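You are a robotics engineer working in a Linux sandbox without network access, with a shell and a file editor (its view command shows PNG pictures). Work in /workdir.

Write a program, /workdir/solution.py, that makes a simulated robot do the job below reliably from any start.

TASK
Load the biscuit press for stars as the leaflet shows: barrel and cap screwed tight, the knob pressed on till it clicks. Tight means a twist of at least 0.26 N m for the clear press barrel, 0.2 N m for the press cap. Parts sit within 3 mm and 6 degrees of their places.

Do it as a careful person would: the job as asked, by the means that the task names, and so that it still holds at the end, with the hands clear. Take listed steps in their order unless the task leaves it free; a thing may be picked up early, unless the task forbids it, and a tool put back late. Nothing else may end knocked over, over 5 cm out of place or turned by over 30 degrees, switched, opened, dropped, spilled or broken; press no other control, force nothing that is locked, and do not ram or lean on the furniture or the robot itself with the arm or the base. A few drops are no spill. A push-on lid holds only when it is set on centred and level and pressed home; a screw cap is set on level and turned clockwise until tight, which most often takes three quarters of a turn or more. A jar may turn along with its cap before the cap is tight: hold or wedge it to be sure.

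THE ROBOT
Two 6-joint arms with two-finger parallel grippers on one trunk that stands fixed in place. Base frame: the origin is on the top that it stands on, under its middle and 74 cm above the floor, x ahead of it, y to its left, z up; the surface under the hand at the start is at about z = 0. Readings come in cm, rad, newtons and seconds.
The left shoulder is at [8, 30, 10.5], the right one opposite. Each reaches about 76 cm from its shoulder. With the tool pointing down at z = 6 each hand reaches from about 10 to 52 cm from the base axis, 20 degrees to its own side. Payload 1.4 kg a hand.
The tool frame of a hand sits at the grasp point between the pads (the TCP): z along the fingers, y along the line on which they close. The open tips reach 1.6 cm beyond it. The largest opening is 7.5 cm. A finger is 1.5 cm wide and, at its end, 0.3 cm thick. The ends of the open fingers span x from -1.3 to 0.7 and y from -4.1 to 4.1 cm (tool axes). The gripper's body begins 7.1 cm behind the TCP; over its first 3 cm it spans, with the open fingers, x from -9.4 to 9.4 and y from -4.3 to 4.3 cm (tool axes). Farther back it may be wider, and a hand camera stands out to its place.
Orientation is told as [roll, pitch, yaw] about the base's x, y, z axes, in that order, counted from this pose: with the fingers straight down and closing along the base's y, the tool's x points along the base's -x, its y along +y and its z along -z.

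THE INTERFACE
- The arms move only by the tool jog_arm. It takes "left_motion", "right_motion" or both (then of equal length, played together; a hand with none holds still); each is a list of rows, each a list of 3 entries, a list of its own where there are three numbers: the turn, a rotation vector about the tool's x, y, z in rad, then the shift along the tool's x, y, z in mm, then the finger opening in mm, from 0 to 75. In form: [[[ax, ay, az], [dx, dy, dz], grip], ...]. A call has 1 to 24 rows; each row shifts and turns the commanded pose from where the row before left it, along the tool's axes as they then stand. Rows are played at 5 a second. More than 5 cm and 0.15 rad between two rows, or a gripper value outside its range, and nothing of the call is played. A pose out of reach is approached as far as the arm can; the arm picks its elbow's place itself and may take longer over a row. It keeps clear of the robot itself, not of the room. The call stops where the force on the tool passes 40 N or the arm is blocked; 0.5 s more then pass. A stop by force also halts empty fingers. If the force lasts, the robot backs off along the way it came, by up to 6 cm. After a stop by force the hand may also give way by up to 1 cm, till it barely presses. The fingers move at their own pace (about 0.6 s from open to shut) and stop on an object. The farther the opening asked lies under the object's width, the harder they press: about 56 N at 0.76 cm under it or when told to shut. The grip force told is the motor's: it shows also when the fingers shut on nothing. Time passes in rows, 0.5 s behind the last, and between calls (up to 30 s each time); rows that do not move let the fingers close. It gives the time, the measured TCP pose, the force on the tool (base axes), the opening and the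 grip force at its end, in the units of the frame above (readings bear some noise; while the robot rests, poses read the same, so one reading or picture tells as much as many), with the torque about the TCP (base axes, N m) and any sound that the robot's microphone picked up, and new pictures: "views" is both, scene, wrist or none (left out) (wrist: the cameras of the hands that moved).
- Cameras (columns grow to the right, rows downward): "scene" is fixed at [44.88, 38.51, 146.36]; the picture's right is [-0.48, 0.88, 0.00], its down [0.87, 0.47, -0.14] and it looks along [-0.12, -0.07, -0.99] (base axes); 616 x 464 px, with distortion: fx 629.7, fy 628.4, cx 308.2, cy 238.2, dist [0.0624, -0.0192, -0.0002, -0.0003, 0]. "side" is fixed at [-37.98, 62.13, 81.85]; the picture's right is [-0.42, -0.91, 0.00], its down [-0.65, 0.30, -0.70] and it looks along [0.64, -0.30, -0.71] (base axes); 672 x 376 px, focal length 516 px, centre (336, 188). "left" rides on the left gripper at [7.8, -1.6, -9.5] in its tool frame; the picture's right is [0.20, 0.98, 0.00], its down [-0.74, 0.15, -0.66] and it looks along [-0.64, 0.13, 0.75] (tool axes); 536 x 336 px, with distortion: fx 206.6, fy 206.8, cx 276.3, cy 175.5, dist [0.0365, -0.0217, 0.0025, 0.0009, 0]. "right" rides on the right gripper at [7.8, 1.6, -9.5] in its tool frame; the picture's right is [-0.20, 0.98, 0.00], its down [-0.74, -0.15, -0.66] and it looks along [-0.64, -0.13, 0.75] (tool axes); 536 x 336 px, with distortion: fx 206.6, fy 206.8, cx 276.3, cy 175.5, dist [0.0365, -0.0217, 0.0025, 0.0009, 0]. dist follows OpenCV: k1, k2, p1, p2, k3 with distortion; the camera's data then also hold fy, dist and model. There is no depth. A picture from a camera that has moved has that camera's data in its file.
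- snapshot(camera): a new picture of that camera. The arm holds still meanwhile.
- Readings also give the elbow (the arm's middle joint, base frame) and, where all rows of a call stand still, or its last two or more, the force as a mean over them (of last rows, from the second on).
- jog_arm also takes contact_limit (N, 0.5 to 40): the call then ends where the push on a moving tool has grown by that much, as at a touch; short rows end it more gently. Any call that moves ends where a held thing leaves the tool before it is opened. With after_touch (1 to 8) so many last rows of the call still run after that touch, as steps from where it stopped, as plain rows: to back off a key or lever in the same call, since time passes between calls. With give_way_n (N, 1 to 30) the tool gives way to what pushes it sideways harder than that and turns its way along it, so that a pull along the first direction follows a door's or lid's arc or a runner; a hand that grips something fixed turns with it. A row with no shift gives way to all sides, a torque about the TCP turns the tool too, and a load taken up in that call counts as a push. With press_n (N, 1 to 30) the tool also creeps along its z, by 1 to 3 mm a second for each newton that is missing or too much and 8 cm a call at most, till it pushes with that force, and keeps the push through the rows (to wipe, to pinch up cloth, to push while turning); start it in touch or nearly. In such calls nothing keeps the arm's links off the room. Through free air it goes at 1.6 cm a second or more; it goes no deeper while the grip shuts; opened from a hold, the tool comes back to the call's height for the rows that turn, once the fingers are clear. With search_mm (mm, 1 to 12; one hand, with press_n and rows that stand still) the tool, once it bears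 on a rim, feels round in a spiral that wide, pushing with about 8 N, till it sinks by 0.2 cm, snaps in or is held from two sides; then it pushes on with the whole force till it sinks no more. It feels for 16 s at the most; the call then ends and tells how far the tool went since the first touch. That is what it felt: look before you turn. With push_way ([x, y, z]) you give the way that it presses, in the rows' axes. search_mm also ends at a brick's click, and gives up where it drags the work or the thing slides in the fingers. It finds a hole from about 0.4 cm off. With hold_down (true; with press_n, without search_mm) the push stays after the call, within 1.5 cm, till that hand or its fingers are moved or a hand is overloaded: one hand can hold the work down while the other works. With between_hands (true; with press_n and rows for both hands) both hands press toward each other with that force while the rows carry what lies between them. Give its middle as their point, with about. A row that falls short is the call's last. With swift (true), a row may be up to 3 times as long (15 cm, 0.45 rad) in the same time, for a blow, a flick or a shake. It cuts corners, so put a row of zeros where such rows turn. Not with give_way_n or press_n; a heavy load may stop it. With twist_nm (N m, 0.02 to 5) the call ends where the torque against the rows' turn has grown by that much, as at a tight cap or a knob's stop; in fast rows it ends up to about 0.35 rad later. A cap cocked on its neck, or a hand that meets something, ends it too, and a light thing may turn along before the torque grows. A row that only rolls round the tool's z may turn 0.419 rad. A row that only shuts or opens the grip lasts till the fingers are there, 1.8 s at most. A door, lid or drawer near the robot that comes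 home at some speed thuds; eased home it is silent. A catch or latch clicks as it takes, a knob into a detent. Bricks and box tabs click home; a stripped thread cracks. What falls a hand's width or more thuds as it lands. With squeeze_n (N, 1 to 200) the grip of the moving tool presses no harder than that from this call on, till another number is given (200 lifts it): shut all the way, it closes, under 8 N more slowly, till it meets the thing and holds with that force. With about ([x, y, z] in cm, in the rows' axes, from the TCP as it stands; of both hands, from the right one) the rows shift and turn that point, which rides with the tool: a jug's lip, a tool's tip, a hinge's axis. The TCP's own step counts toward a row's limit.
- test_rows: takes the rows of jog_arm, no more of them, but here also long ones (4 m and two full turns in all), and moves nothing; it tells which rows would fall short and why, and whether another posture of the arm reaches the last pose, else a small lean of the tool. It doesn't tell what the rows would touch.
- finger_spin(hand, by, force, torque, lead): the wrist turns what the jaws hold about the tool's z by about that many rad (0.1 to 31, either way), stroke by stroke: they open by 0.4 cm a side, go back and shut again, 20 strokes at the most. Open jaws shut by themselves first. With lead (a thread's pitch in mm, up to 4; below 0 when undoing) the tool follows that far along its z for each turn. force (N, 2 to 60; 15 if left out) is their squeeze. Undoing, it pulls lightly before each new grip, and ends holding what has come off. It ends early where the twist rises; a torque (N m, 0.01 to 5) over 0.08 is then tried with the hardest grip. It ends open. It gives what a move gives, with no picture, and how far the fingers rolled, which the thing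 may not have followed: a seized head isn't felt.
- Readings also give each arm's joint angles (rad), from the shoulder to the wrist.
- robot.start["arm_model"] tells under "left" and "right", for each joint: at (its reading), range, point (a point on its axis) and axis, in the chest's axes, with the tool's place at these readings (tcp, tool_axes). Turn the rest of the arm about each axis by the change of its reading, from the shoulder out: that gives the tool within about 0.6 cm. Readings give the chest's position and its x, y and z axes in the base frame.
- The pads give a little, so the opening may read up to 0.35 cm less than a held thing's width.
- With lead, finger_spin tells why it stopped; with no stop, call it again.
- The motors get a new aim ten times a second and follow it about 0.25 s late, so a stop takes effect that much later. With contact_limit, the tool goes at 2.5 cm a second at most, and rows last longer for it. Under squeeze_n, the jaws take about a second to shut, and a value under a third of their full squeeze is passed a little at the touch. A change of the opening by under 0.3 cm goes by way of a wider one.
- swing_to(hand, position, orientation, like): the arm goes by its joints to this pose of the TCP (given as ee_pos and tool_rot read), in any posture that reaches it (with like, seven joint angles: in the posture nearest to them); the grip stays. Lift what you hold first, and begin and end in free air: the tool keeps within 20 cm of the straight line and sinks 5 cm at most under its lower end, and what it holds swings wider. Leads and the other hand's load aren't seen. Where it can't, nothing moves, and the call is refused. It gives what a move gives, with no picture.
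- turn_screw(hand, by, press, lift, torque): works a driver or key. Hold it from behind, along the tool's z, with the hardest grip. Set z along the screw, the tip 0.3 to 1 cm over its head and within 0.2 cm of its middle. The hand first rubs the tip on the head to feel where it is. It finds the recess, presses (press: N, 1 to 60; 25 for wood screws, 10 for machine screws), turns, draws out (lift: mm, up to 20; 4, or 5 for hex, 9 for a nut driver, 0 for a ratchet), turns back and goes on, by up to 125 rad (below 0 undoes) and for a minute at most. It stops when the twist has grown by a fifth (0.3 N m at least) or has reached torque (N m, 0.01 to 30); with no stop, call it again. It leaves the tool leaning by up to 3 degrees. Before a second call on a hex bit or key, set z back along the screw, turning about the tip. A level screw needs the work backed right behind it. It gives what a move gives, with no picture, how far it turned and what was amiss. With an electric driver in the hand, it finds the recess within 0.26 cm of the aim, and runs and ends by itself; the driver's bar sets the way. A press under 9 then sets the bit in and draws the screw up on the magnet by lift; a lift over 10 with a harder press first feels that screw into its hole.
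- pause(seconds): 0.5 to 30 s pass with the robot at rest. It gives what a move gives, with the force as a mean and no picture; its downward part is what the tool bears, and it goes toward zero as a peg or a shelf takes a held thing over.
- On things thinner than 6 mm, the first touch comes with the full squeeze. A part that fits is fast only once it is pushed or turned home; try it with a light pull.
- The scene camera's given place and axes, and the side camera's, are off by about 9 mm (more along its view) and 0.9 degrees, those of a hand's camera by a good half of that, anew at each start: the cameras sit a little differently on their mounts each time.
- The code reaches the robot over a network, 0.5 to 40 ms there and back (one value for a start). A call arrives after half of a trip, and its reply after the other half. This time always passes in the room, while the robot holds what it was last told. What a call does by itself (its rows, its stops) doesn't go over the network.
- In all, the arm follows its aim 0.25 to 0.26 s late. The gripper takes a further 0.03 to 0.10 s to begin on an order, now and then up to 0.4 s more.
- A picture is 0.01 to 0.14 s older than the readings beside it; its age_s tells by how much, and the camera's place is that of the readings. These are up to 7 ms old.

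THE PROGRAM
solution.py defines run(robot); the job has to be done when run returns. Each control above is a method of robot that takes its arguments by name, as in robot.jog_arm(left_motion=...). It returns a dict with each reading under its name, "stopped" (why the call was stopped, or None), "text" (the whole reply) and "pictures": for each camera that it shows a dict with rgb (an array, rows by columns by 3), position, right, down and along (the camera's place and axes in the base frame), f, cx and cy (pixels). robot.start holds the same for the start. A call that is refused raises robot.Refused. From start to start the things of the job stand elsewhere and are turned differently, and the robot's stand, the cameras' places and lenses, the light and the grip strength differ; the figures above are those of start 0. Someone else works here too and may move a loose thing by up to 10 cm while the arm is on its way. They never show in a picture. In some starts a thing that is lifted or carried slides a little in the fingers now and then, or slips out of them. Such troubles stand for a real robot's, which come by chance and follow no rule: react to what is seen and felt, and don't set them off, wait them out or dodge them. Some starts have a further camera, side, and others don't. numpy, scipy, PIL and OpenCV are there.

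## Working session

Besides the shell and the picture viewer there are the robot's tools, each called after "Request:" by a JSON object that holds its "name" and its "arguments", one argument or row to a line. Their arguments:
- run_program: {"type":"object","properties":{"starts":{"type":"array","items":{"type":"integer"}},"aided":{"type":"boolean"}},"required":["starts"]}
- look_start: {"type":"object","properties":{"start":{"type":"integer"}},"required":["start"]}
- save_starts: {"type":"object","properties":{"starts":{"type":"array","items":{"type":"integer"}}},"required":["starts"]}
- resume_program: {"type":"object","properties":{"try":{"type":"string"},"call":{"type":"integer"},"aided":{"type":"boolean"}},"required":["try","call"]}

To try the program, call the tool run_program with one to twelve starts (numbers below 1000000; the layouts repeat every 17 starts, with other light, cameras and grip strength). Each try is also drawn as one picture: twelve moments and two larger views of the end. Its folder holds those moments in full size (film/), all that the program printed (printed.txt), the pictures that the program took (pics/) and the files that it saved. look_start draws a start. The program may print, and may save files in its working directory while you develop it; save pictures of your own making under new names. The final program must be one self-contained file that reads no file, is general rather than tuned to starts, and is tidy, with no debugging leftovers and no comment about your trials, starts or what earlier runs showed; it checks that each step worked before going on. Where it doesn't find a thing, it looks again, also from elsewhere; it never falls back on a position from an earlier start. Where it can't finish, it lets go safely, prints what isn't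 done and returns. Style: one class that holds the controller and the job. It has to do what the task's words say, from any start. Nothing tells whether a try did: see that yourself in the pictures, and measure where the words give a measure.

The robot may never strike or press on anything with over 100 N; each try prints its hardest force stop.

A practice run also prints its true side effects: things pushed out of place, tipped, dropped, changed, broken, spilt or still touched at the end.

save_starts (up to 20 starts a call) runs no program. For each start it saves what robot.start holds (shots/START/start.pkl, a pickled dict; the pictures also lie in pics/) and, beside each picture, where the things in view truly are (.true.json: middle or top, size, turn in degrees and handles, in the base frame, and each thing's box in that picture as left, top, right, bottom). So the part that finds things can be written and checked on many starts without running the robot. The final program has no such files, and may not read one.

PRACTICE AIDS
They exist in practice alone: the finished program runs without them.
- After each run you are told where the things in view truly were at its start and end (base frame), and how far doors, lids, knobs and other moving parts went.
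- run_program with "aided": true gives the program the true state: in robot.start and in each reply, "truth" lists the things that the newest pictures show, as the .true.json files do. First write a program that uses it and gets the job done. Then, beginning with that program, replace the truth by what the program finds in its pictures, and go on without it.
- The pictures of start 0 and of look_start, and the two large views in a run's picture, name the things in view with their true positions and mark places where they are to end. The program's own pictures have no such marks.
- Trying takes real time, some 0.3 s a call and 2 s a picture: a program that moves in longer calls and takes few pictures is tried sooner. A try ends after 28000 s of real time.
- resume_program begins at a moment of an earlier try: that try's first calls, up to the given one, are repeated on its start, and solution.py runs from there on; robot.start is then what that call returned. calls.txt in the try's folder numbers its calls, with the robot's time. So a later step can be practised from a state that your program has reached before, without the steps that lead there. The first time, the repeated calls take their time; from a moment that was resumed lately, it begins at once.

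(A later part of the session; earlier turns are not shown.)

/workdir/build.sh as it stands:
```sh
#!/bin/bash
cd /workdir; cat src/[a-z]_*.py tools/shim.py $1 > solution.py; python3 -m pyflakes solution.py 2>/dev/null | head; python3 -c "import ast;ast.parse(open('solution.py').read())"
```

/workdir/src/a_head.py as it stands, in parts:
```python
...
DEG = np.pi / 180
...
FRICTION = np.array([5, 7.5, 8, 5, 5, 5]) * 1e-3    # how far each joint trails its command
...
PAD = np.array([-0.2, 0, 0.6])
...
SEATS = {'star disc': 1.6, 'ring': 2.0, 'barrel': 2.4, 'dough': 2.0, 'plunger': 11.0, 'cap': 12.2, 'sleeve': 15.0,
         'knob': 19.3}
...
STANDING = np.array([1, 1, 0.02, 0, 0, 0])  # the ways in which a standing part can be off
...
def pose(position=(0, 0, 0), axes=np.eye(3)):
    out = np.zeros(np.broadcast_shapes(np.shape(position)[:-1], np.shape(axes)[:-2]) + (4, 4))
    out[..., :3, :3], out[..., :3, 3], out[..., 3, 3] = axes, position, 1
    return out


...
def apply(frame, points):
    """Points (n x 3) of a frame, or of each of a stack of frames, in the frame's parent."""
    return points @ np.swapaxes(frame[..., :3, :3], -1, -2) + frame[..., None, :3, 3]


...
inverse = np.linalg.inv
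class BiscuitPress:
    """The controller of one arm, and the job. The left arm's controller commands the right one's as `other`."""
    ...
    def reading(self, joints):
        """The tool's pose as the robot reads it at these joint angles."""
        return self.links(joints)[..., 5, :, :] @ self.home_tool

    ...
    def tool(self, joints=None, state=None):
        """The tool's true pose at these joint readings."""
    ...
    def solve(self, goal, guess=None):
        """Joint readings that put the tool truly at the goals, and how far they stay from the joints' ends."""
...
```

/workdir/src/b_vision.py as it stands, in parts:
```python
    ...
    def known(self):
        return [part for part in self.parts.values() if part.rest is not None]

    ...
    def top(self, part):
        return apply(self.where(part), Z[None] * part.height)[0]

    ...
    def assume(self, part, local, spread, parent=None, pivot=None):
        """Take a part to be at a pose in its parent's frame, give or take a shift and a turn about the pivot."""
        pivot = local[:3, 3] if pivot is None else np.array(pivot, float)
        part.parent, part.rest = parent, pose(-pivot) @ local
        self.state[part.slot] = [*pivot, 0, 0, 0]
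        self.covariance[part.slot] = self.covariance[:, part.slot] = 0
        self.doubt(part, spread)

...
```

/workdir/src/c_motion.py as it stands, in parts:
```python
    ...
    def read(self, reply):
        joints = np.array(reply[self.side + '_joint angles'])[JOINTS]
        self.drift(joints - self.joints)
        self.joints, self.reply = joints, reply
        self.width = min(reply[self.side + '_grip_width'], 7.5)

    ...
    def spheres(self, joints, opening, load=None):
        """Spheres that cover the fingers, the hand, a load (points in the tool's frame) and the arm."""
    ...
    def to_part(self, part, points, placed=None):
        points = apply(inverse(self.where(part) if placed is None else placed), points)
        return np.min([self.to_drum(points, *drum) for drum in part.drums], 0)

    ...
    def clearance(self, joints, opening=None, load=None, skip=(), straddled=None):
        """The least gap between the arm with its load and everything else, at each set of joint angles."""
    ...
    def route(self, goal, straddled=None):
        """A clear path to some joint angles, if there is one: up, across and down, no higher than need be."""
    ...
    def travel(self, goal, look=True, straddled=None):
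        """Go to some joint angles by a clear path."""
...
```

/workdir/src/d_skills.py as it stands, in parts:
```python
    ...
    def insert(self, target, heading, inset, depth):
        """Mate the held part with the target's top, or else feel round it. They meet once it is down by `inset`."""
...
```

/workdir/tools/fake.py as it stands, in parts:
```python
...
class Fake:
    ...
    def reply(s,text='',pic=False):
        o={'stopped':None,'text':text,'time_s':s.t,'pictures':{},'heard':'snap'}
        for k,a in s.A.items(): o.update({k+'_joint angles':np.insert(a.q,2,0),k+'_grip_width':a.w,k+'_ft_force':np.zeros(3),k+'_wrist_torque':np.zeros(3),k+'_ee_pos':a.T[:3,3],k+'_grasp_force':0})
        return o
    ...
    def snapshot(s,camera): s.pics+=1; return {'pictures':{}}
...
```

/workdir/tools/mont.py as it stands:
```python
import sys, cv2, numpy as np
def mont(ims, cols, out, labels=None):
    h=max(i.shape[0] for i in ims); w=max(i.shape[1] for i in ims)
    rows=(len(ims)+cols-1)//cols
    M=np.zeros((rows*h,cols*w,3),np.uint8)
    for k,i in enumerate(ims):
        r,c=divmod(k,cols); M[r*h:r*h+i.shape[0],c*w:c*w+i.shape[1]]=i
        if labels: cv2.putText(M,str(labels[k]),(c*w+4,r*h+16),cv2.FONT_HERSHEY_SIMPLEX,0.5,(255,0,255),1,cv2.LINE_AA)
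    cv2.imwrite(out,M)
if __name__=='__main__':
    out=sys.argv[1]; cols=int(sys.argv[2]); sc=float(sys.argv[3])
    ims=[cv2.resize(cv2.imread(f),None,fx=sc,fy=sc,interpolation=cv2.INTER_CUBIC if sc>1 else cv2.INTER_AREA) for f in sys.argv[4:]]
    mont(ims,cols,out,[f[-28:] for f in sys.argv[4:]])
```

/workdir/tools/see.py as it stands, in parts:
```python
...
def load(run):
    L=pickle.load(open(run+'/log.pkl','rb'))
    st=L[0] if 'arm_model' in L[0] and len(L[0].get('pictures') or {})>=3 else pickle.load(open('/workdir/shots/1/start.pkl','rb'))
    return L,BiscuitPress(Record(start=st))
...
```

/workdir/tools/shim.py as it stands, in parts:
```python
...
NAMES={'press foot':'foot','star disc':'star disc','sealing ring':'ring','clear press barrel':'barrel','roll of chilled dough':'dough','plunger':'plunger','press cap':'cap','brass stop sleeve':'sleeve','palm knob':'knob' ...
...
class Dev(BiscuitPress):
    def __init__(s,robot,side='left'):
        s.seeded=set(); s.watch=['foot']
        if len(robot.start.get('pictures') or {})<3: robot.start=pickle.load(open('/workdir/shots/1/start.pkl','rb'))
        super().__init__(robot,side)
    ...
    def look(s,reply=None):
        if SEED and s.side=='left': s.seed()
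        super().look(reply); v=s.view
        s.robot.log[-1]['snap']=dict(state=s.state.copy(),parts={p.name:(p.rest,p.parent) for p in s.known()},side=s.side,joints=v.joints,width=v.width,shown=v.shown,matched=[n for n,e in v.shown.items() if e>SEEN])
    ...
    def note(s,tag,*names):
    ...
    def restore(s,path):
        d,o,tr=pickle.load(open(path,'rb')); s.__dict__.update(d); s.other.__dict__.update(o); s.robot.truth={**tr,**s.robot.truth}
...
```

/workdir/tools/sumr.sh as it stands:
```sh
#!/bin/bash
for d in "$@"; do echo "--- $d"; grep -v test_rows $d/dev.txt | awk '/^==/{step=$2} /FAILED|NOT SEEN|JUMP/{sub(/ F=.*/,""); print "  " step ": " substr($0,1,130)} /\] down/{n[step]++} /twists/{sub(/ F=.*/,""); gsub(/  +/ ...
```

```bash
cd /workdir; tools/sumr.sh runs/036_*; sed -n '/== plunger/,$p' runs/036_start206/dev.txt | grep -v test_rows | cut -c1-220 | head -50; sed -n '/== knob/,$p' runs/036_start212/dev.txt | grep -v test_rows | cut -c1-250
```

```text
--- runs/036_start205
  downs: barrel=1 cap=2 dough=1 plunger=1 knob=1 sleeve=1  twists | 31 0.34 0.46 0.52 0.67] | 21 0.33 0.37 0.56 0.59]  push 8 True
--- runs/036_start206
  ring: [95] FAILED the ring does not lie flat in the foot
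  dough: [224] FAILED the dough slipped out of the fingers
  dough: [226] JUMP dough 0.63 0.86
  dough: [253] JUMP dough 0.60 0.80
  plunger: [275] FAILED the plunger slipped out of the fingers
  downs: barrel=1 dough=1  twists | 0.3 0.4 0.55 0.52 0.63]  push 
  extra finds 21
--- runs/036_start207
  barrel: [82] FAILED the barrel slipped out of the fingers
  cap: [272] JUMP cap 0.21 0.48
  downs: barrel=1 cap=2 dough=1 plunger=1 knob=1 sleeve=1  twists | 38 0.43 0.45 0.63 0.66] | 27 0.24 0.41 0.58 0.56]  push 8 True
  extra finds 3
--- runs/036_start212
  foot: [32] FAILED the foot slipped out of the fingers
  ring: [101] FAILED the ring does not lie flat in the foot
  ring: [112] FAILED the ring does not lie flat in the foot
  plunger: [258] FAILED the plunger slipped out of the fingers
  plunger: [273] FAILED the plunger slipped out of the fingers
  plunger: [281] JUMP cap 0.14 0.84
  knob: [482] FAILED the knob slipped out of the fingers
  knob: [501] NOT SEEN foot {'knob': (0.7212808568762621), 'clover disc': (0.5759709418222418), 'ribbon disc': (0.5612194476476524), 'plun
  knob: [502] NOT SEEN foot {'knob': (0.7225504557544816), 'clover disc': (0.5756383924856504), 'ribbon disc': (0.567361886224665), 'sleev
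  knob: [502] FAILED the foot is not where it was
  knob: [510] NOT SEEN foot {'knob': (0.7172406451243621), 'clover disc': (0.5611740584775001), 'ribbon disc': (0.5394544339241962), 'plun
  knob: [511] NOT SEEN foot {'knob': (0.7206405958262541), 'clover disc': (0.6124128944967364), 'ribbon disc': (0.5332826278490426), 'plun
  knob: [511] FAILED the foot is not where it was
  downs: barrel=1 cap=2 dough=1 plunger=1 knob=1 sleeve=1  twists | 34 0.44 0.54 0.53 0.59] | 35 0.34 0.46 0.46 0.65]  push 8 True
  extra finds 19
== plunger after call 267 t=424.6
[273] picked F=[-1 1 -2] w=0.93 | plun [16.1 17.7 7.3] t0 d[0.14 -0.02 0.03] t0.2 ev1.00 | foot [36.4 32.4 1.6] t0 d[0.09 -0.14 0.03] t0.0 ev0.60
[275] FAILED the plunger slipped out of the fingers F=[1 -0 0] w=0.01 ['heard: thud', 'stopped in row 12 (left hand): the held thing left the tool; the commanded pose is now the measured one'] | foot [36.4 32.4 1.6] t0 d
[277] find foot 0.00  [36.4, 32.4, 1.6]
[281] find foot 0.00  [36.4, 32.4, 1.6]
[285] find foot 0.00  [36.4, 32.4, 1.6]
[289] find foot 0.04 [34.4  35.2   3.58] [36.4, 32.4, 1.6]
[293] find foot 0.00  [36.4, 32.4, 1.6]
[297] find foot 0.14 [35.6  32.8   3.58] [36.4, 32.4, 1.6]
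[301] find foot 0.14 [19.86 -5.94  3.58] [36.4, 32.4, 1.6]
[305] find foot 0.00  [36.4, 32.4, 1.6]
[309] find foot 0.22 [18.86 -5.64  3.58] [36.4, 32.4, 1.6]
[313] find foot 0.00  [36.4, 32.4, 1.6]
[317] find foot 0.25 [19.4  -6.52  3.58] [36.4, 32.4, 1.6]
[321] find foot 0.00  [36.4, 32.4, 1.6]
[325] find foot 0.40 [19.64 -6.45  3.58] [36.4, 32.4, 1.6]
[329] find foot 0.00  [36.4, 32.4, 1.6]
[334] find foot 0.00  [36.4, 32.4, 1.6]
[341] find foot 0.00  [36.4, 32.4, 1.6]
== knob after call 471 t=715.0
[480] picked F=[0 -0 -1] w=3.8 | knob [22.1 34.0 4.1] t0 d[0.26 -0.49 0.02] t0.5 ev0.73 | foot [28.6 19.8 1.6] t0 d[0.51 -0.37 -0.00] t0.0
[482] FAILED the knob slipped out of the fingers F=[-1 -1 2] w=0.03 ['heard: thud', 'stopped in row 13 (left hand): the held thing left the tool; the commanded pose is now the measured one'] | foot [28.6 19.8 1.6] t0 d[0.51 -0.37 -0.00] t0.0
[484] find foot 0.27 [35.85 16.59  3.63] [28.6, 19.8, 1.6]
[488] find foot 0.00  [28.6, 19.8, 1.6]
[492] find foot 0.45 [29.11 19.43  1.59] [28.6, 19.8, 1.6]
[492] find knob 0.76 [25.67 31.63  1.7 ] [25.5, 32.2, 1.7]
[499] picked F=[1 0 -0] w=3.79 | knob [25.5 32.3 4.1] t1 d[0.31 -0.48 0.06] t1.2 ev0.84 | foot [28.6 19.8 1.6] t0 d[0.53 -0.40 -0.01] t0.0 ev0.77
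[501] aside F=[-1 1 -1] w=3.79 | knob [31.4 18.6 24.9] t0 d[0.53 -0.35 0.05] t0.4 ev0.72 | foot [28.6 19.8 1.6] t0 d[0.53 -0.40 -0.01] t0.0
[501] NOT SEEN foot {'knob': (0.7212808568762621), 'clover disc': (0.5759709418222418), 'ribbon disc': (0.5612194476476524), 'plunger': (0.2080968565166616), 'sleeve': (0.23027690429774209)} F=[-1 1 -1] w=3.79 | knob [31.4 18.6 24.9] t0 d[0.53 -0.35 
[502] NOT SEEN foot {'knob': (0.7225504557544816), 'clover disc': (0.5756383924856504), 'ribbon disc': (0.567361886224665), 'sleeve': (0.24202848978273753), 'plunger': (0.20027751923395049)} F=[-1 1 -1] w=3.79 | knob [31.4 18.6 24.9] t0 d[0.52 -0.35 
[502] FAILED the foot is not where it was F=[-1 1 -1] w=3.79 | knob [31.4 18.6 24.9] t0 d[0.52 -0.35 0.07] t0.5 ev0.72 | foot [28.6 19.8 1.6] t0 d[0.53 -0.40 -0.01] t0.0
[503] find foot 0.35 [32.81 18.7   3.63] [28.6, 19.8, 1.6]
[507] find foot 0.49 [29.11 19.47  1.59] [28.6, 19.8, 1.6]
[510] aside F=[-1 0 -1] w=3.79 | knob [31.4 18.5 24.8] t0 d[0.46 -0.37 0.07] t0.7 ev0.72 | foot [28.6 19.8 1.6] t0 d[0.51 -0.33 -0.01] t0.0
[510] NOT SEEN foot {'knob': (0.7172406451243621), 'clover disc': (0.5611740584775001), 'ribbon disc': (0.5394544339241962), 'plunger': (0.19562835923891897), 'sleeve': (0.19740527022666726)} F=[-1 0 -1] w=3.79 | knob [31.4 18.5 24.8] t0 d[0.46 -0.37
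[511] NOT SEEN foot {'knob': (0.7206405958262541), 'clover disc': (0.6124128944967364), 'ribbon disc': (0.5332826278490426), 'plunger': (0.21929801795875342), 'sleeve': (0.1983892801295585)} F=[-1 0 -1] w=3.79 | knob [31.4 18.5 24.8] t0 d[0.45 -0.37 
[511] FAILED the foot is not where it was F=[-1 0 -1] w=3.79 | knob [31.4 18.5 24.8] t0 d[0.45 -0.37 0.08] t0.7 ev0.72 | foot [28.6 19.8 1.6] t0 d[0.51 -0.33 -0.01] t0.0
[512] find foot 0.32 [32.97 18.25  3.63] [28.6, 19.8, 1.6]
[516] find foot 0.48 [29.08 19.41  1.59] [28.6, 19.8, 1.6]
[519] aside F=[1 -1 -0] w=3.79 | knob [31.4 18.6 24.9] t0 d[0.49 -0.36 0.11] t0.2 ev0.71 | foot [28.6 19.8 1.6] t0 d[0.55 -0.37 -0.01] t0.0
[537] lined F=[0 -0 -1] w=3.79 | knob [28.4 19.9 22.9] t2 d[0.49 -0.38 0.06] t1.6 ev0.71 | foot [28.6 19.8 1.6] t0 d[0.54 -0.39 -0.02] t0.0
[539] down 1.26 F=[1 -0 -0] w=3.79 | knob [28.4 19.9 21.3] t0 d[0.49 -0.37 0.08] t0.3 ev0.65 | foot [28.6 19.8 1.6] t0 d[0.54 -0.39 -0.02] t0.0
[540] pushed 8 True F=[2 -1 3] w=3.79 ['heard: snap']
[543] left F=[-1 -0 0] w=5.42 | knob [28.3 19.9 21.0] t0 d[0.61 -0.35 0.00] t0.3 ev0.72 | foot [28.4 19.9 1.6] t0 d[0.59 -0.37 -0.02] t0.0
```

View /workdir/runs/036_start212/film.png

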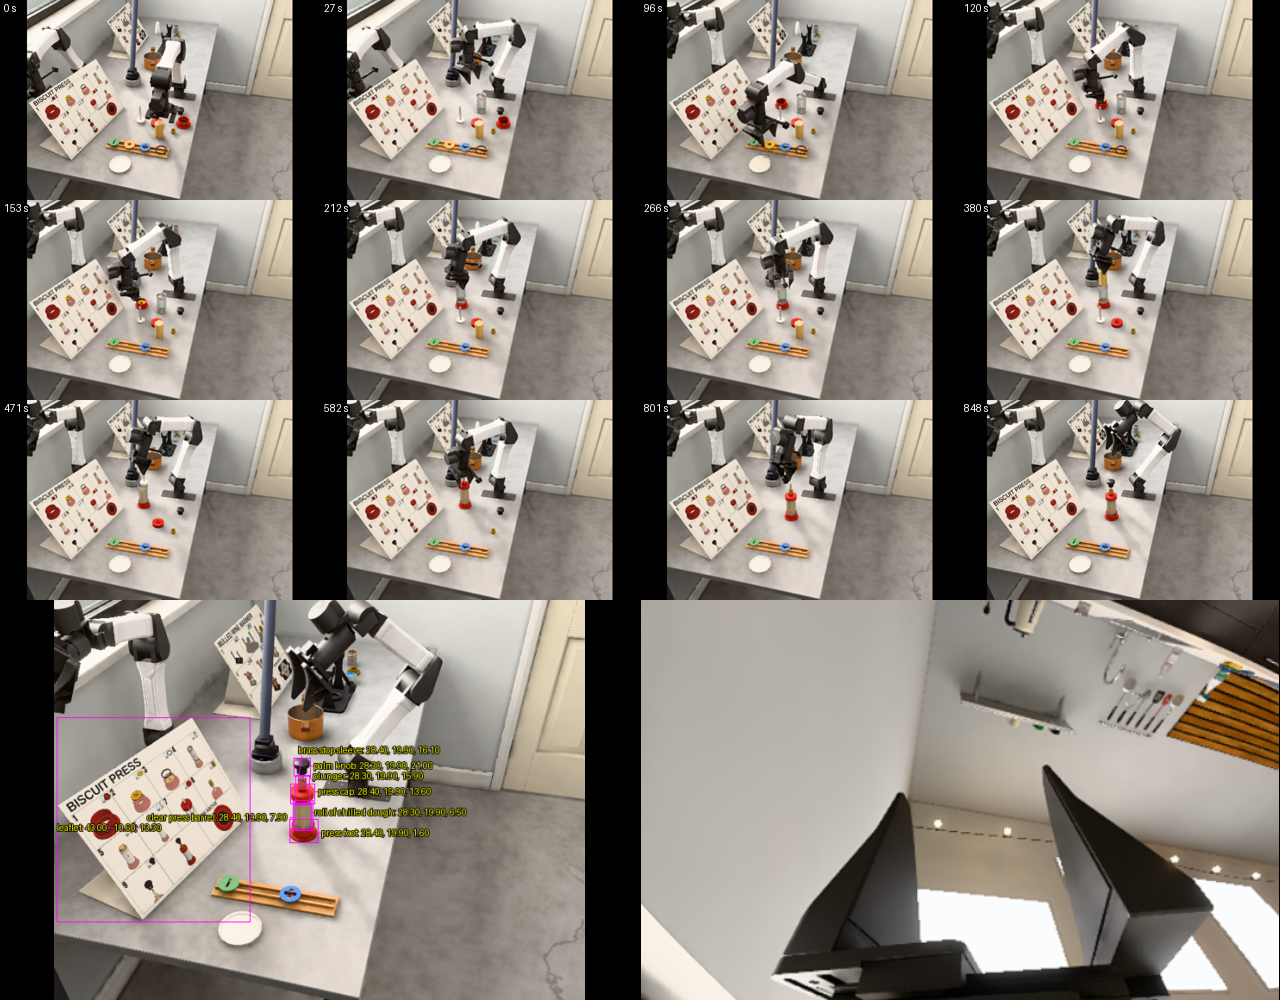

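```bash
cd /workdir; python3 tools/mont.py out/m1.png 3 1 runs/035_start207/pics/{418,420,423,433,435,524}_left.png; for s in 205 206 208; do ls runs/035_start$s/pics | grep left.png | tail -34 | cut -c1-3 | tr '\n' ' '; echo; done
```

```text
416 419 421 422 424 426 428 431 432 435 440 442 443 448 450 451 453 456 457 459 462 465 466 469 471 472 475 481 483 485 492 498 500 504 
359 360 361 384 386 387 390 392 394 396 398 400 402 404 406 408 409 412 414 415 419 421 422 424 426 427 428 436 438 439 443 445 447 451 
432 434 435 437 440 442 444 446 448 450 452 455 457 459 461 462 463 469 471 472 475 484 486 487 489 491 492 493 497 499 500 508 510 515 
```

View /workdir/out/m1.png

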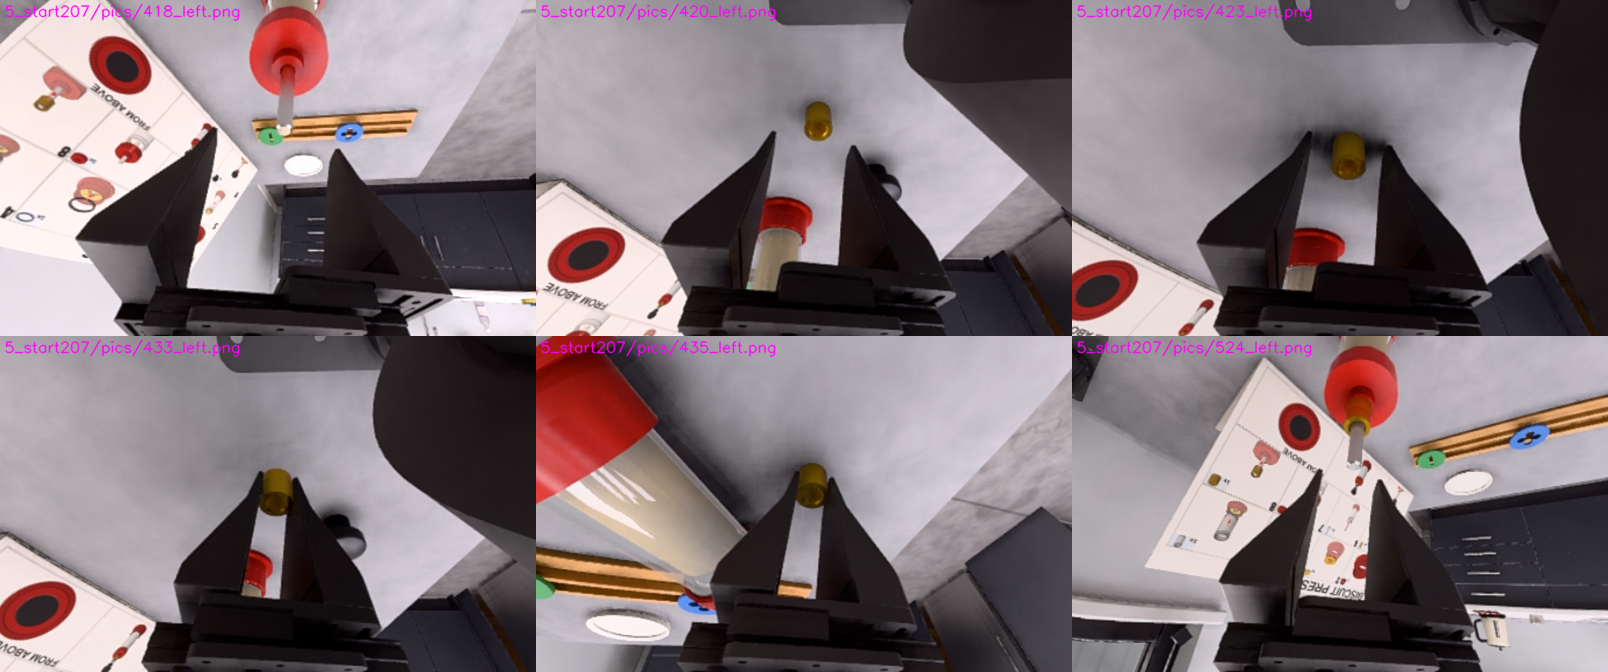

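```bash
cd /workdir; python3 - <<'E'
import pickle
L=pickle.load(open('runs/036_start207/log.pkl','rb'))
pickle.dump(L[0],open('/tmp/start207.pkl','wb'))
E
cat > /tmp/t2.py <<'E'
import sys; sys.path.insert(0,'/workdir/tools')
from see import *
import json
np.set_printoptions(precision=2,suppress=True,linewidth=220)
st=pickle.load(open('/tmp/start207.pkl','rb'))
BiscuitPress.note=lambda *a:None
B=BiscuitPress(Record(start=st))
def q_of(n):
    j=json.load(open(f'/workdir/runs/035_start207/pics/{n:03d}_left.json'))
    C=pose(j['position'],Rotation.from_matrix(np.transpose([j['right'],j['down'],j['along']])).as_matrix())
    q,r=B.solve(C@inverse(B.mount)); return q
Q={n:q_of(n) for n in (415,418,420,433,435,478,481,483,521,522,524,526)}
for n,q in Q.items(): T=B.tool(q); print(n,q,T[:3,3],np.arccos(-T[2,2])/DEG)
for a,b,src,op,h in ((433,435,415,0,13.7),(524,526,522,6.7,16.6),(418,420,415,4.75,13.7)):
    c=apply(B.tool(Q[src]),PAD[None])[0]*[1,1,0]; print('press',c)
    B.assume(B.parts['foot'],pose(c),STANDING)
    for n in ('barrel','plunger','cap'): B.assume(B.parts[n],pose(Z*SEATS[n]),STANDING*0,'foot')
    B.joints=Q[a]; B.opening=op; B.aim=Q[a]
    path=B.route(Q[b])
    C,R=B.spheres(path,op)
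    G=np.min([B.to_part(p,C) for p in B.known()],0)-R
    for k in range(len(path)): print(k,path[k],B.tool(path[k])[:3,3],'gap %.1f'%G[k].min(),G[k].argmin(),C[k,G[k].argmin()])
E
python3 /tmp/t2.py
```

```text
415 [ 0.46 -0.18  1.89  1.1   1.53  0.05] [29.01 17.63 14.99] 19.521735119190968
418 [ 0.46 -0.11  1.5   1.38  1.53  0.05] [29.53 17.3  23.19] 21.745123121981614
420 [ 0.63 -0.57  2.48  1.11  1.56  0.42] [14.43 21.37  6.07] 7.434252078987031
433 [ 0.61 -0.56  2.54  1.05  1.56  0.4 ] [14.39 21.83  4.3 ] 6.611771778767856
435 [-0.06  0.24  1.95  0.88  1.6   0.04] [34.87 32.06  2.55] 4.3630937242451715
478 [ 0.9  -0.91  2.8  -0.13  1.72  0.07] [25.53  8.61 15.78] 79.17943247207835
481 [ 0.83 -0.68  2.36  0.33  1.62  0.06] [26.8   7.96 20.38] 65.34850576525214
483 [-0.05  0.    2.18  0.64  1.5  -0.26] [34.83 31.46  3.53] 18.369071323054847
521 [ 0.81 -0.14  1.57  1.26  1.54  0.07] [24.94  8.92 22.49] 25.803366087571842
522 [ 0.82 -0.18  1.8   1.08  1.54  0.07] [24.86  8.68 17.74] 25.63493507934274
524 [ 0.81 -0.12  1.47  1.33  1.54  0.07] [24.76  8.99 24.39] 26.1883746577837
526 [ 0.33 -0.6   2.5   0.93  1.87  0.69] [22.15 26.75  6.05] 24.334238199050294
press [29.35 17.45  0.  ]
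0 [ 0.61 -0.57  2.49  1.11  1.56  0.4 ] [14.39 21.83  5.78] gap 2.4 71 [23.33 17.98 23.59]
1 [ 0.61 -0.57  2.43  1.17  1.56  0.4 ] [14.39 21.83  7.26] gap 3.2 71 [23.33 17.98 25.08]
2 [ 0.61 -0.58  2.37  1.23  1.56  0.4 ] [14.39 21.83  8.75] gap 4.2 71 [23.33 17.98 26.56]
3 [ 0.61 -0.57  2.31  1.29  1.56  0.4 ] [14.39 21.83 10.23] gap 5.3 71 [23.33 17.98 28.05]
4 [ 0.61 -0.57  2.25  1.34  1.56  0.4 ] [14.39 21.83 11.72] gap 6.4 52 [20.96 18.61 21.19]
5 [ 0.61 -0.56  2.19  1.4   1.56  0.4 ] [14.39 21.83 13.2 ] gap 6.6 52 [20.96 18.61 22.68]
6 [ 0.61 -0.54  2.12  1.45  1.56  0.4 ] [14.39 21.83 14.69] gap 7.0 52 [20.96 18.61 24.16]
7 [ 0.57 -0.5   2.09  1.45  1.56  0.38] [15.55 21.78 15.03] gap 6.1 52 [22.16 18.63 24.49]
8 [ 0.53 -0.46  2.05  1.44  1.56  0.35] [16.74 21.81 15.33] gap 5.2 52 [23.41 18.72 24.78]
9 [ 0.49 -0.42  2.02  1.43  1.57  0.33] [17.96 21.9  15.59] gap 4.4 52 [24.68 18.88 25.02]
10 [ 0.45 -0.38  1.98  1.43  1.57  0.31] [19.21 22.07 15.8 ] gap 3.8 52 [25.99 19.12 25.22]
11 [ 0.41 -0.33  1.95  1.42  1.57  0.29] [20.47 22.31 15.98] gap 3.3 51 [27.04 17.16 25.44]
12 [ 0.37 -0.29  1.92  1.42  1.57  0.27] [21.76 22.64 16.11] gap 2.9 35 [26.73 20.98 22.45]
13 [ 0.33 -0.25  1.88  1.41  1.58  0.25] [23.04 23.06 16.19] gap 2.8 35 [28.06 21.45 22.52]
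14 [ 0.29 -0.21  1.85  1.41  1.58  0.23] [24.33 23.56 16.23] gap 3.0 46 [28.82 18.78 25.37]
15 [ 0.25 -0.16  1.82  1.4   1.58  0.21] [25.62 24.15 16.23] gap 3.1 41 [27.71 19.52 25.11]
16 [ 0.22 -0.12  1.78  1.39  1.58  0.19] [26.89 24.83 16.18] gap 3.1 41 [29.09 20.19 25.03]
17 [ 0.18 -0.08  1.75  1.39  1.59  0.17] [28.14 25.6  16.08] gap 3.5 36 [27.96 20.98 24.69]
18 [ 0.14 -0.04  1.72  1.38  1.59  0.15] [29.37 26.45 15.94] gap 3.7 36 [29.29 21.79 24.52]
19 [0.1  0.   1.68 1.38 1.59 0.12] [30.56 27.4  15.75] gap 4.4 36 [30.59 22.7  24.31]
20 [0.06 0.05 1.65 1.37 1.6  0.1 ] [31.72 28.44 15.51] gap 5.4 36 [31.86 23.7  24.05]
21 [0.02 0.09 1.61 1.36 1.6  0.08] [32.82 29.56 15.23] gap 6.7 36 [33.08 24.79 23.75]
22 [-0.02  0.13  1.58  1.36  1.6   0.06] [33.88 30.77 14.9 ] gap 8.1 36 [34.24 25.96 23.4 ]
23 [-0.06  0.17  1.55  1.35  1.6   0.04] [34.87 32.06 14.53] gap 9.6 36 [35.35 27.22 23.01]
24 [-0.06  0.17  1.61  1.29  1.6   0.04] [34.87 32.06 13.03] gap 9.4 36 [35.35 27.22 21.51]
25 [-0.06  0.17  1.67  1.23  1.6   0.04] [34.87 32.06 11.53] gap 8.9 36 [35.35 27.22 20.01]
26 [-0.06  0.17  1.73  1.17  1.6   0.04] [34.87 32.06 10.04] gap 8.1 36 [35.35 27.22 18.51]
27 [-0.06  0.18  1.78  1.12  1.6   0.04] [34.87 32.06  8.54] gap 7.4 36 [35.35 27.22 17.02]
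28 [-0.06  0.19  1.83  1.06  1.6   0.04] [34.87 32.06  7.04] gap 7.0 36 [35.35 27.22 15.52]
29 [-0.06  0.2   1.87  1.    1.6   0.04] [34.87 32.06  5.54] gap 6.9 36 [35.35 27.22 14.02]
30 [-0.06  0.22  1.91  0.94  1.6   0.04] [34.87 32.06  4.04] gap 6.9 36 [35.35 27.22 12.52]
31 [-0.06  0.24  1.95  0.88  1.6   0.04] [34.87 32.06  2.55] gap 7.0 36 [35.35 27.22 11.03]
press [25.16  8.36  0.  ]
0 [ 0.78 -0.14  1.5   1.34  1.56  0.11] [24.94 10.33 24.22] gap 2.8 18 [22.76  7.45 22.95]
1 [ 0.75 -0.17  1.52  1.35  1.58  0.15] [25.06 11.66 24.04] gap 2.2 19 [23.58  8.32 23.02]
2 [ 0.71 -0.19  1.55  1.36  1.6   0.19] [25.12 12.97 23.86] gap 2.1 19 [23.9   9.53 22.81]
3 [ 0.68 -0.22  1.57  1.37  1.62  0.23] [25.13 14.26 23.66] gap 2.4 20 [24.7  10.51 22.83]
4 [ 0.65 -0.24  1.6   1.38  1.65  0.28] [25.09 15.53 23.44] gap 3.2 20 [24.94 11.76 22.59]
5 [ 0.62 -0.27  1.62  1.39  1.67  0.32] [24.99 16.78 23.22] gap 4.2 20 [25.14 13.02 22.34]
6 [ 0.59 -0.29  1.65  1.4   1.69  0.36] [24.85 18.   22.99] gap 5.4 20 [25.29 14.27 22.08]
7 [ 0.56 -0.32  1.67  1.41  1.71  0.4 ] [24.66 19.2  22.74] gap 6.6 20 [25.38 15.51 21.81]
8 [ 0.52 -0.34  1.7   1.42  1.74  0.44] [24.42 20.36 22.49] gap 7.8 20 [25.43 16.76 21.53]
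9 [ 0.49 -0.37  1.73  1.43  1.76  0.48] [24.14 21.5  22.22] gap 8.9 22 [24.78 17.92 21.95]
10 [ 0.46 -0.39  1.75  1.44  1.78  0.52] [23.81 22.61 21.95] gap 9.7 30 [22.96 18.16 25.75]
11 [ 0.43 -0.42  1.78  1.44  1.8   0.56] [23.45 23.7  21.66] gap 10.5 30 [22.93 19.16 25.43]
12 [ 0.4  -0.44  1.8   1.45  1.82  0.6 ] [23.05 24.74 21.37] gap 11.3 30 [22.87 20.16 25.1 ]
13 [ 0.36 -0.47  1.83  1.46  1.85  0.65] [22.62 25.76 21.06] gap 12.1 33 [22.45 20.68 26.52]
14 [ 0.33 -0.49  1.85  1.47  1.87  0.69] [22.15 26.75 20.75] gap 12.8 33 [22.35 21.63 26.17]
15 [ 0.33 -0.51  1.93  1.42  1.87  0.69] [22.15 26.75 19.28] gap 12.3 33 [22.35 21.63 24.7 ]
16 [ 0.33 -0.53  2.    1.37  1.87  0.69] [22.15 26.75 17.81] gap 12.0 33 [22.35 21.63 23.23]
17 [ 0.33 -0.55  2.07  1.32  1.87  0.69] [22.15 26.75 16.34] gap 11.6 30 [22.64 22.13 20.  ]
18 [ 0.33 -0.57  2.13  1.27  1.87  0.69] [22.15 26.75 14.87] gap 10.9 30 [22.64 22.13 18.53]
19 [ 0.33 -0.58  2.2   1.22  1.87  0.69] [22.15 26.75 13.4 ] gap 10.4 33 [22.35 21.63 18.82]
20 [ 0.33 -0.59  2.26  1.16  1.87  0.69] [22.15 26.75 11.93] gap 9.8 33 [22.35 21.63 17.35]
21 [ 0.33 -0.6   2.32  1.11  1.87  0.69] [22.15 26.75 10.46] gap 9.5 33 [22.35 21.63 15.88]
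22 [ 0.33 -0.6   2.38  1.05  1.87  0.69] [22.15 26.75  8.99] gap 9.2 36 [21.29 21.16 16.96]
23 [ 0.33 -0.6   2.44  0.99  1.87  0.69] [22.15 26.75  7.52] gap 8.9 36 [21.29 21.16 15.49]
24 [ 0.33 -0.6   2.5   0.93  1.87  0.69] [22.15 26.75  6.05] gap 8.8 36 [21.29 21.16 14.02]
press [29.35 17.45  0.  ]
0 [ 0.46 -0.16  1.53  1.39  1.52  0.06] [28.48 17.59 23.53] gap 1.9 0 [29.52 19.81 21.86]
1 [ 0.46 -0.2   1.55  1.4   1.51  0.08] [27.43 17.89 23.82] gap 2.3 2 [29.52 19.67 22.59]
2 [ 0.46 -0.24  1.57  1.4   1.51  0.1 ] [26.38 18.18 24.07] gap 2.7 2 [28.44 19.97 22.81]
3 [ 0.46 -0.28  1.6   1.41  1.5   0.11] [25.33 18.48 24.27] gap 3.4 2 [27.38 20.26 22.99]
4 [ 0.46 -0.33  1.62  1.42  1.49  0.13] [24.29 18.77 24.43] gap 4.3 2 [26.31 20.55 23.12]
5 [ 0.46 -0.37  1.64  1.43  1.48  0.14] [23.25 19.05 24.54] gap 5.2 2 [25.25 20.84 23.21]
6 [ 0.46 -0.41  1.67  1.44  1.47  0.16] [22.22 19.34 24.61] gap 6.1 2 [24.2  21.12 23.25]
7 [ 0.46 -0.45  1.69  1.45  1.46  0.18] [21.19 19.61 24.64] gap 7.1 2 [23.16 21.4  23.25]
8 [ 0.46 -0.5   1.71  1.46  1.45  0.19] [20.18 19.89 24.63] gap 8.0 2 [22.13 21.67 23.21]
9 [ 0.46 -0.54  1.74  1.47  1.45  0.21] [19.18 20.15 24.57] gap 9.0 2 [21.11 21.94 23.12]
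10 [ 0.46 -0.58  1.76  1.48  1.44  0.23] [18.2  20.41 24.47] gap 9.9 2 [20.11 22.19 22.99]
11 [ 0.46 -0.62  1.78  1.48  1.43  0.24] [17.23 20.66 24.33] gap 10.9 2 [19.12 22.44 22.82]
12 [ 0.46 -0.66  1.81  1.49  1.42  0.26] [16.28 20.91 24.16] gap 11.8 2 [18.15 22.68 22.62]
13 [ 0.46 -0.71  1.83  1.5   1.41  0.28] [15.34 21.14 23.94] gap 12.7 2 [17.2  22.9  22.37]
14 [ 0.46 -0.75  1.85  1.51  1.4   0.29] [14.43 21.37 23.69] gap 13.6 2 [16.26 23.12 22.09]
15 [ 0.51 -0.73  1.9   1.51  1.45  0.32] [14.43 21.37 22.22] gap 13.0 2 [16.19 23.2  20.62]
16 [ 0.56 -0.67  1.93  1.52  1.49  0.36] [14.43 21.37 20.75] gap 12.4 32 [16.8  18.42 26.53]
17 [ 0.58 -0.64  1.97  1.51  1.51  0.38] [14.43 21.37 19.29] gap 11.3 35 [17.76 18.01 26.85]
18 [ 0.61 -0.57  2.    1.51  1.54  0.4 ] [14.43 21.37 17.82] gap 9.4 53 [20.91 20.95 27.6 ]
19 [ 0.63 -0.53  2.04  1.5   1.56  0.42] [14.43 21.37 16.35] gap 7.8 53 [21.38 20.47 25.77]
20 [ 0.63 -0.54  2.11  1.45  1.56  0.42] [14.43 21.37 14.88] gap 7.1 53 [21.38 20.47 24.3 ]
21 [ 0.63 -0.56  2.18  1.39  1.56  0.42] [14.43 21.37 13.41] gap 6.7 53 [21.38 20.47 22.84]
22 [ 0.63 -0.57  2.24  1.34  1.56  0.42] [14.43 21.37 11.95] gap 6.4 52 [20.89 18.23 21.52]
23 [ 0.63 -0.57  2.3   1.29  1.56  0.42] [14.43 21.37 10.48] gap 5.7 71 [23.09 17.56 28.42]
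24 [ 0.63 -0.58  2.36  1.23  1.56  0.42] [14.43 21.37  9.01] gap 4.6 71 [23.09 17.56 26.95]
25 [ 0.63 -0.58  2.42  1.17  1.56  0.42] [14.43 21.37  7.54] gap 3.6 71 [23.09 17.56 25.48]
26 [ 0.63 -0.57  2.48  1.11  1.56  0.42] [14.43 21.37  6.07] gap 2.8 71 [23.09 17.56 24.02]
```

```bash
cd /workdir; sed -n '362,392p;466,492p' runs/035_start207/calls.txt | tr '\n' ';'; echo; cat expr.py; cat res.sh; python3 - <<'E'
import pickle
L=pickle.load(open('/workdir/runs/036_start207/log.pkl','rb'))
print([i for i,o in enumerate(L) if o.get('pictures')][-30:])
E
ls runs/036_start207/pics | grep left.png | tail -30 | cut -c1-3 | tr '\n' ' '
```

```text
362 553.1 s jog_arm;363 553.8 s jog_arm;364 554.5 s jog_arm;365 555.3 s jog_arm;366 556.0 s jog_arm;367 557.0 s jog_arm;368 557.7 s jog_arm;369 558.6 s jog_arm;370 564.1 s jog_arm;371 564.2 s snapshot;372 564.6 s test_rows;373 566.6 s jog_arm;374 568.2 s jog_arm;375 569.7 s jog_arm;376 570.6 s jog_arm;377 572.5 s jog_arm;378 573.4 s test_rows;379 576.6 s jog_arm;380 578.0 s jog_arm;381 578.8 s jog_arm;382 580.1 s jog_arm;383 581.0 s jog_arm;384 581.7 s jog_arm;385 582.5 s jog_arm;386 583.2 s jog_arm;387 583.9 s jog_arm;388 584.6 s jog_arm;389 585.4 s jog_arm;390 586.3 s jog_arm;391 587.5 s jog_arm;392 587.8 s test_rows;466 695.5 s jog_arm;467 696.2 s jog_arm;468 696.9 s jog_arm;469 696.9 s snapshot;470 697.9 s jog_arm;471 698.6 s jog_arm;472 699.3 s jog_arm;473 700.1 s jog_arm;474 700.1 s snapshot;475 701.4 s jog_arm;476 703.0 s jog_arm;477 705.5 s jog_arm;478 706.7 s jog_arm;479 708.5 s jog_arm;480 708.8 s test_rows;481 712.3 s jog_arm;482 713.8 s jog_arm;483 714.6 s jog_arm;484 715.3 s jog_arm;485 716.7 s jog_arm;486 717.5 s jog_arm;487 718.2 s jog_arm;488 719.2 s jog_arm;489 720.3 s jog_arm;490 720.6 s test_rows;491 724.2 s jog_arm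;492 724.5 s snapshot;
SEED=False
def experiment(d):
    out=[]
    def shot():
        c=d.robot.snapshot(camera='side')['pictures']['side']; out.append((d.joints,c)); print(d.joints,d.reply['left_elbow'],d.reply['left_ee_pos'],[l for l in d.reply['text'].split('\n') if 'leant' in l or l.startswith('stopped')])
    shot()
    for q in ([0.456,0.8,0.7,0.6,1.6,0],[0.456,0.5,1.1,0.6,1.6,0],[0.25,0.5,1.1,0.6,1.6,0],[0.25,0.85,0.7,0.6,1.6,0],[0.25,1.07,0.38,0.7,1.6,0],[0.25,1.2,0.3,0.7,1.6,0]):
        d.play([q],2); shot()
    pickle.dump(out,open('o.pkl','wb'))
#!/bin/bash
# res.sh RUN STEP : go on from the checkpoint before a step
cat > /workdir/expr.py <<EOT
SEED=${3:-True}
def experiment(d):
    d.restore('/workdir/runs/$1/ck_${2// /_}.pkl'); d.seeded=set(NAMES.values())|{'leaflet','disc rest'}; d.watch=['foot']; d.look()
    steps=d.steps(); steps=steps[[n for n,_ in steps].index('$2'):]
    for name,step in steps:
        if name in('cap','sleeve','knob'): d.watch=['foot','plunger']
        d.checkpoint(name); step(d.parts[name])
EOT
cd /workdir; ./build.sh expr.py; grep "== $2 after" runs/$1/dev.txt
[410, 414, 415, 417, 420, 422, 423, 426, 428, 429, 431, 438, 440, 441, 448, 455, 457, 458, 460, 462, 463, 465, 468, 470, 471, 475, 478, 480, 482, 486]
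453 457 458 460 463 465 466 469 471 472 475 482 484 485 492 499 501 502 504 506 507 510 513 515 516 520 523 525 527 531 
```

```bash
cd /workdir; cat > expr.py <<'E'
SEED=False
def experiment(d):
    st=d.robot.r.start
    d.restore('/workdir/runs/036_start207/ck_knob.pkl'); d.seeded=set(NAMES.values()); d.watch=['foot','plunger']
    d.read(st); d.aim=d.joints+np.array([0,-1,-1,1,0,0])*FRICTION; d.bias=np.zeros(6); d.opening=d.width
    r=d.robot.snapshot(camera='scene'); 
    for t in r['truth']: print(t['name'],t['centre'],t['tilt'],t['foot_top_z'])
    d.assume(d.parts['foot'],pose([25.2,8.4,0]),STANDING); d.look(); d.look(); d.note('now')
    print(d.joints,d.tool()[:3,3],d.reading(d.joints)[:3,3],d.top(d.parts['plunger']))
    d.opening=6.7
    goal=np.array([ 0.33,-0.6,2.5,0.93,1.87,0.69]); path=d.route(goal)
    for q,g in list(zip(path,d.clearance(path)))[:10]: print(q,d.tool(q)[:3,3],g)
    d.travel(goal); d.note('after'); print(d.reply['text'][-400:])
    r=d.robot.snapshot(camera='scene'); 
    for t in r['truth']: print(t['name'],t['centre'],t['tilt'])
E
sed -i "s#if len(robot.start.get('pictures') or {})<3: robot.start=pickle.load(open('/workdir/shots/1/start.pkl','rb'))#if len(robot.start.get('pictures') or {})<3 or 'arm_model' not in robot.start: robot.start=pickle.load(open('/workdir/shots/1/start.pkl','rb'))#" tools/shim.py; ./build.sh expr.py
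```

```text
(no output)
```

Request:
{"name": "resume_program", "arguments": {
  "try": "035_start207",
  "call": 479,
  "aided": true
}}

```text
start 207: the program ran to its end; ended at 713 s after 5 calls; force stops 0; side effects: none; picture: runs/037_start207/film.png
truly, at the start (base frame, cm): press foot middle [30.0, 12.9, 1.6], turned -160.0 degrees; star disc middle [50.6, 18.0, 2.0], turned 175.0 degrees; sealing ring middle [51.9, 32.7, 2.0], turned 175.0 degrees; roll of chilled dough middle [60.0, 32.7, 4.5], turned 75.0 degrees; plunger middle [18.0, 36.5, 5.0], turned 176.0 degrees; brass stop sleeve middle [15.1, 22.8, 1.1], turned -166.0 degrees; clear press barrel middle [35.5, 30.4, 5.5], turned -6.0 degrees; press cap middle [7.6, 16.1, 1.4], turned 8.0 degrees; palm knob middle [21.6, 28.2, 1.7], turned -177.0 degrees; clover disc middle [51.2, 25.4, 2.0], turned 175.0 degrees; disc rest middle [50.9, 21.7, 0.9], turned 85.0 degrees; leaflet middle [44.6, -9.7, 13.3], turned -170.0 degrees; ribbon disc middle [49.9, 10.6, 2.0], turned 175.0 degrees; dough dish middle [63.0, 15.5, 0.5], turned -180.0 degrees
truly, at the end (base frame, cm): press foot middle [25.9, 9.6, 1.6], turned 175.0 degrees; star disc middle [25.9, 9.7, 1.8], turned -157.0 degrees; sealing ring middle [25.9, 9.6, 2.2], turned -1.0 degrees; roll of chilled dough middle [25.8, 9.7, 6.5], turned 20.0 degrees; plunger middle [25.8, 9.7, 15.9], turned 61.0 degrees; brass stop sleeve middle [25.8, 9.6, 16.1], turned -178.0 degrees; clear press barrel middle [25.9, 9.6, 7.9], turned -79.0 degrees; press cap middle [25.9, 9.6, 13.6], turned 36.0 degrees; palm knob middle [21.6, 28.2, 1.7], turned -177.0 degrees; clover disc middle [51.3, 24.9, 2.0], turned 177.0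 degrees; disc rest middle [50.9, 21.7, 0.9], turned 85.0 degrees; ribbon disc middle [49.9, 10.6, 2.0], turned 175.0 degrees; leaflet middle [44.6, -9.7, 13.3], turned -170.0 degrees; dough dish middle [63.0, 15.5, 0.5], turned -180.0 degrees
press foot [25.9, 9.6, 1.6] 0 [0.0, 3.2]
star disc [25.9, 9.7, 1.8] 0 [1.6, 2.0]
sealing ring [25.9, 9.6, 2.2] 0 [2.0, 2.4]
roll of chilled dough [25.8, 9.7, 6.5] 0 [2.0, 11.0]
plunger [25.8, 9.7, 15.9] 0 [11.0, 20.9]
brass stop sleeve [25.8, 9.6, 16.1] 0 [15.0, 17.2]
clear press barrel [25.9, 9.6, 7.9] 0 [2.4, 13.4]
press cap [25.9, 9.6, 13.6] 0 [12.2, 15.0]
palm knob [21.6, 28.2, 1.7] 0 [0.0, 3.4]
leaflet [44.6, -9.7, 13.3] 0 [0.0, 26.5]
ribbon disc [49.9, 10.6, 2.0] 0 [1.8, 2.2]
disc rest [50.9, 21.7, 0.9] 0 [0.0, 1.8]
clover disc [51.3, 24.9, 2.0] 0 [1.8, 2.2]
dough dish [63.0, 15.5, 0.5] 0 [0.0, 0.9]
[ 0.81 -0.12  1.48  1.33  1.53  0.07] [25.53  9.93 23.73] [24.77  9.04 24.27] [26.22  9.58 20.69]
[ 0.78 -0.14  1.49  1.34  1.56  0.11] [25.69 11.23 23.82] 2.736466322832936
[ 0.75 -0.17  1.51  1.35  1.58  0.15] [25.78 12.52 23.9 ] 2.2405252615144486
[ 0.71 -0.2   1.53  1.37  1.6   0.19] [25.82 13.8  23.96] 2.1859358094245884
[ 0.68 -0.22  1.54  1.38  1.63  0.24] [25.81 15.05 24.01] 2.5201521541243284
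[ 0.65 -0.25  1.56  1.39  1.65  0.28] [25.75 16.29 24.04] 3.2531912443967625
[ 0.62 -0.27  1.58  1.4   1.68  0.32] [25.64 17.5  24.06] 4.0
[ 0.59 -0.3   1.6   1.42  1.7   0.36] [25.48 18.69 24.06] 4.0
[ 0.56 -0.32  1.61  1.43  1.72  0.4 ] [25.27 19.86 24.05] 4.0
[ 0.53 -0.35  1.63  1.44  1.75  0.45] [25.03 21.   24.03] 4.0
[ 0.5  -0.37  1.65  1.45  1.77  0.49] [24.73 22.12 23.99] 4.0
.122, 1.653]
right_ft_force: [0.1, 0.3, 0.4]
right_wrist_torque: [-0.01, 0.01, -0.01]
right_grip_width: 7.45
right_grasp_force: 0.1
right_joint angles: [-0.003, -0.206, 0.0, 1.539, 0.209, 1.545, -0.447]
right_elbow: [2.62, -29.97, 36.22]
left joints allow a turn about the tool's z of: [0.349, -1.396]
chest position: [-0.0, 0.0, 10.52]
chest axes: [[1.0, 0.0, 0.0], [0.0, 1.0, 0.0], [0.0, 0.0, 1.0]]
press foot [25.9, 9.6, 1.6] 0
star disc [25.9, 9.7, 1.8] 0
sealing ring [25.9, 9.6, 2.2] 0
roll of chilled dough [25.8, 9.7, 6.5] 0
plunger [25.8, 9.7, 15.9] 0
brass stop sleeve [25.8, 9.6, 16.1] 0
clear press barrel [25.9, 9.6, 7.9] 0
press cap [25.9, 9.6, 13.6] 0
palm knob [21.6, 28.2, 1.7] 0
clover disc [51.3, 24.9, 2.0] 0
disc rest [50.9, 21.7, 0.9] 0
ribbon disc [49.9, 10.6, 2.0] 0
leaflet [44.6, -9.7, 13.3] 0
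dough dish [63.0, 15.5, 0.5] 0
```

```bash
cd /workdir; cat > solution.py <<'E'
def run(robot):
    print('\n'.join(l for l in robot.start['text'].split('\n') if not l.startswith(('right','chest','truth'))))
    for t in robot.snapshot(camera='scene')['truth'][:9]: print(t['name'],t['centre'],t['tilt'])
E
```

```text
(no output)
```

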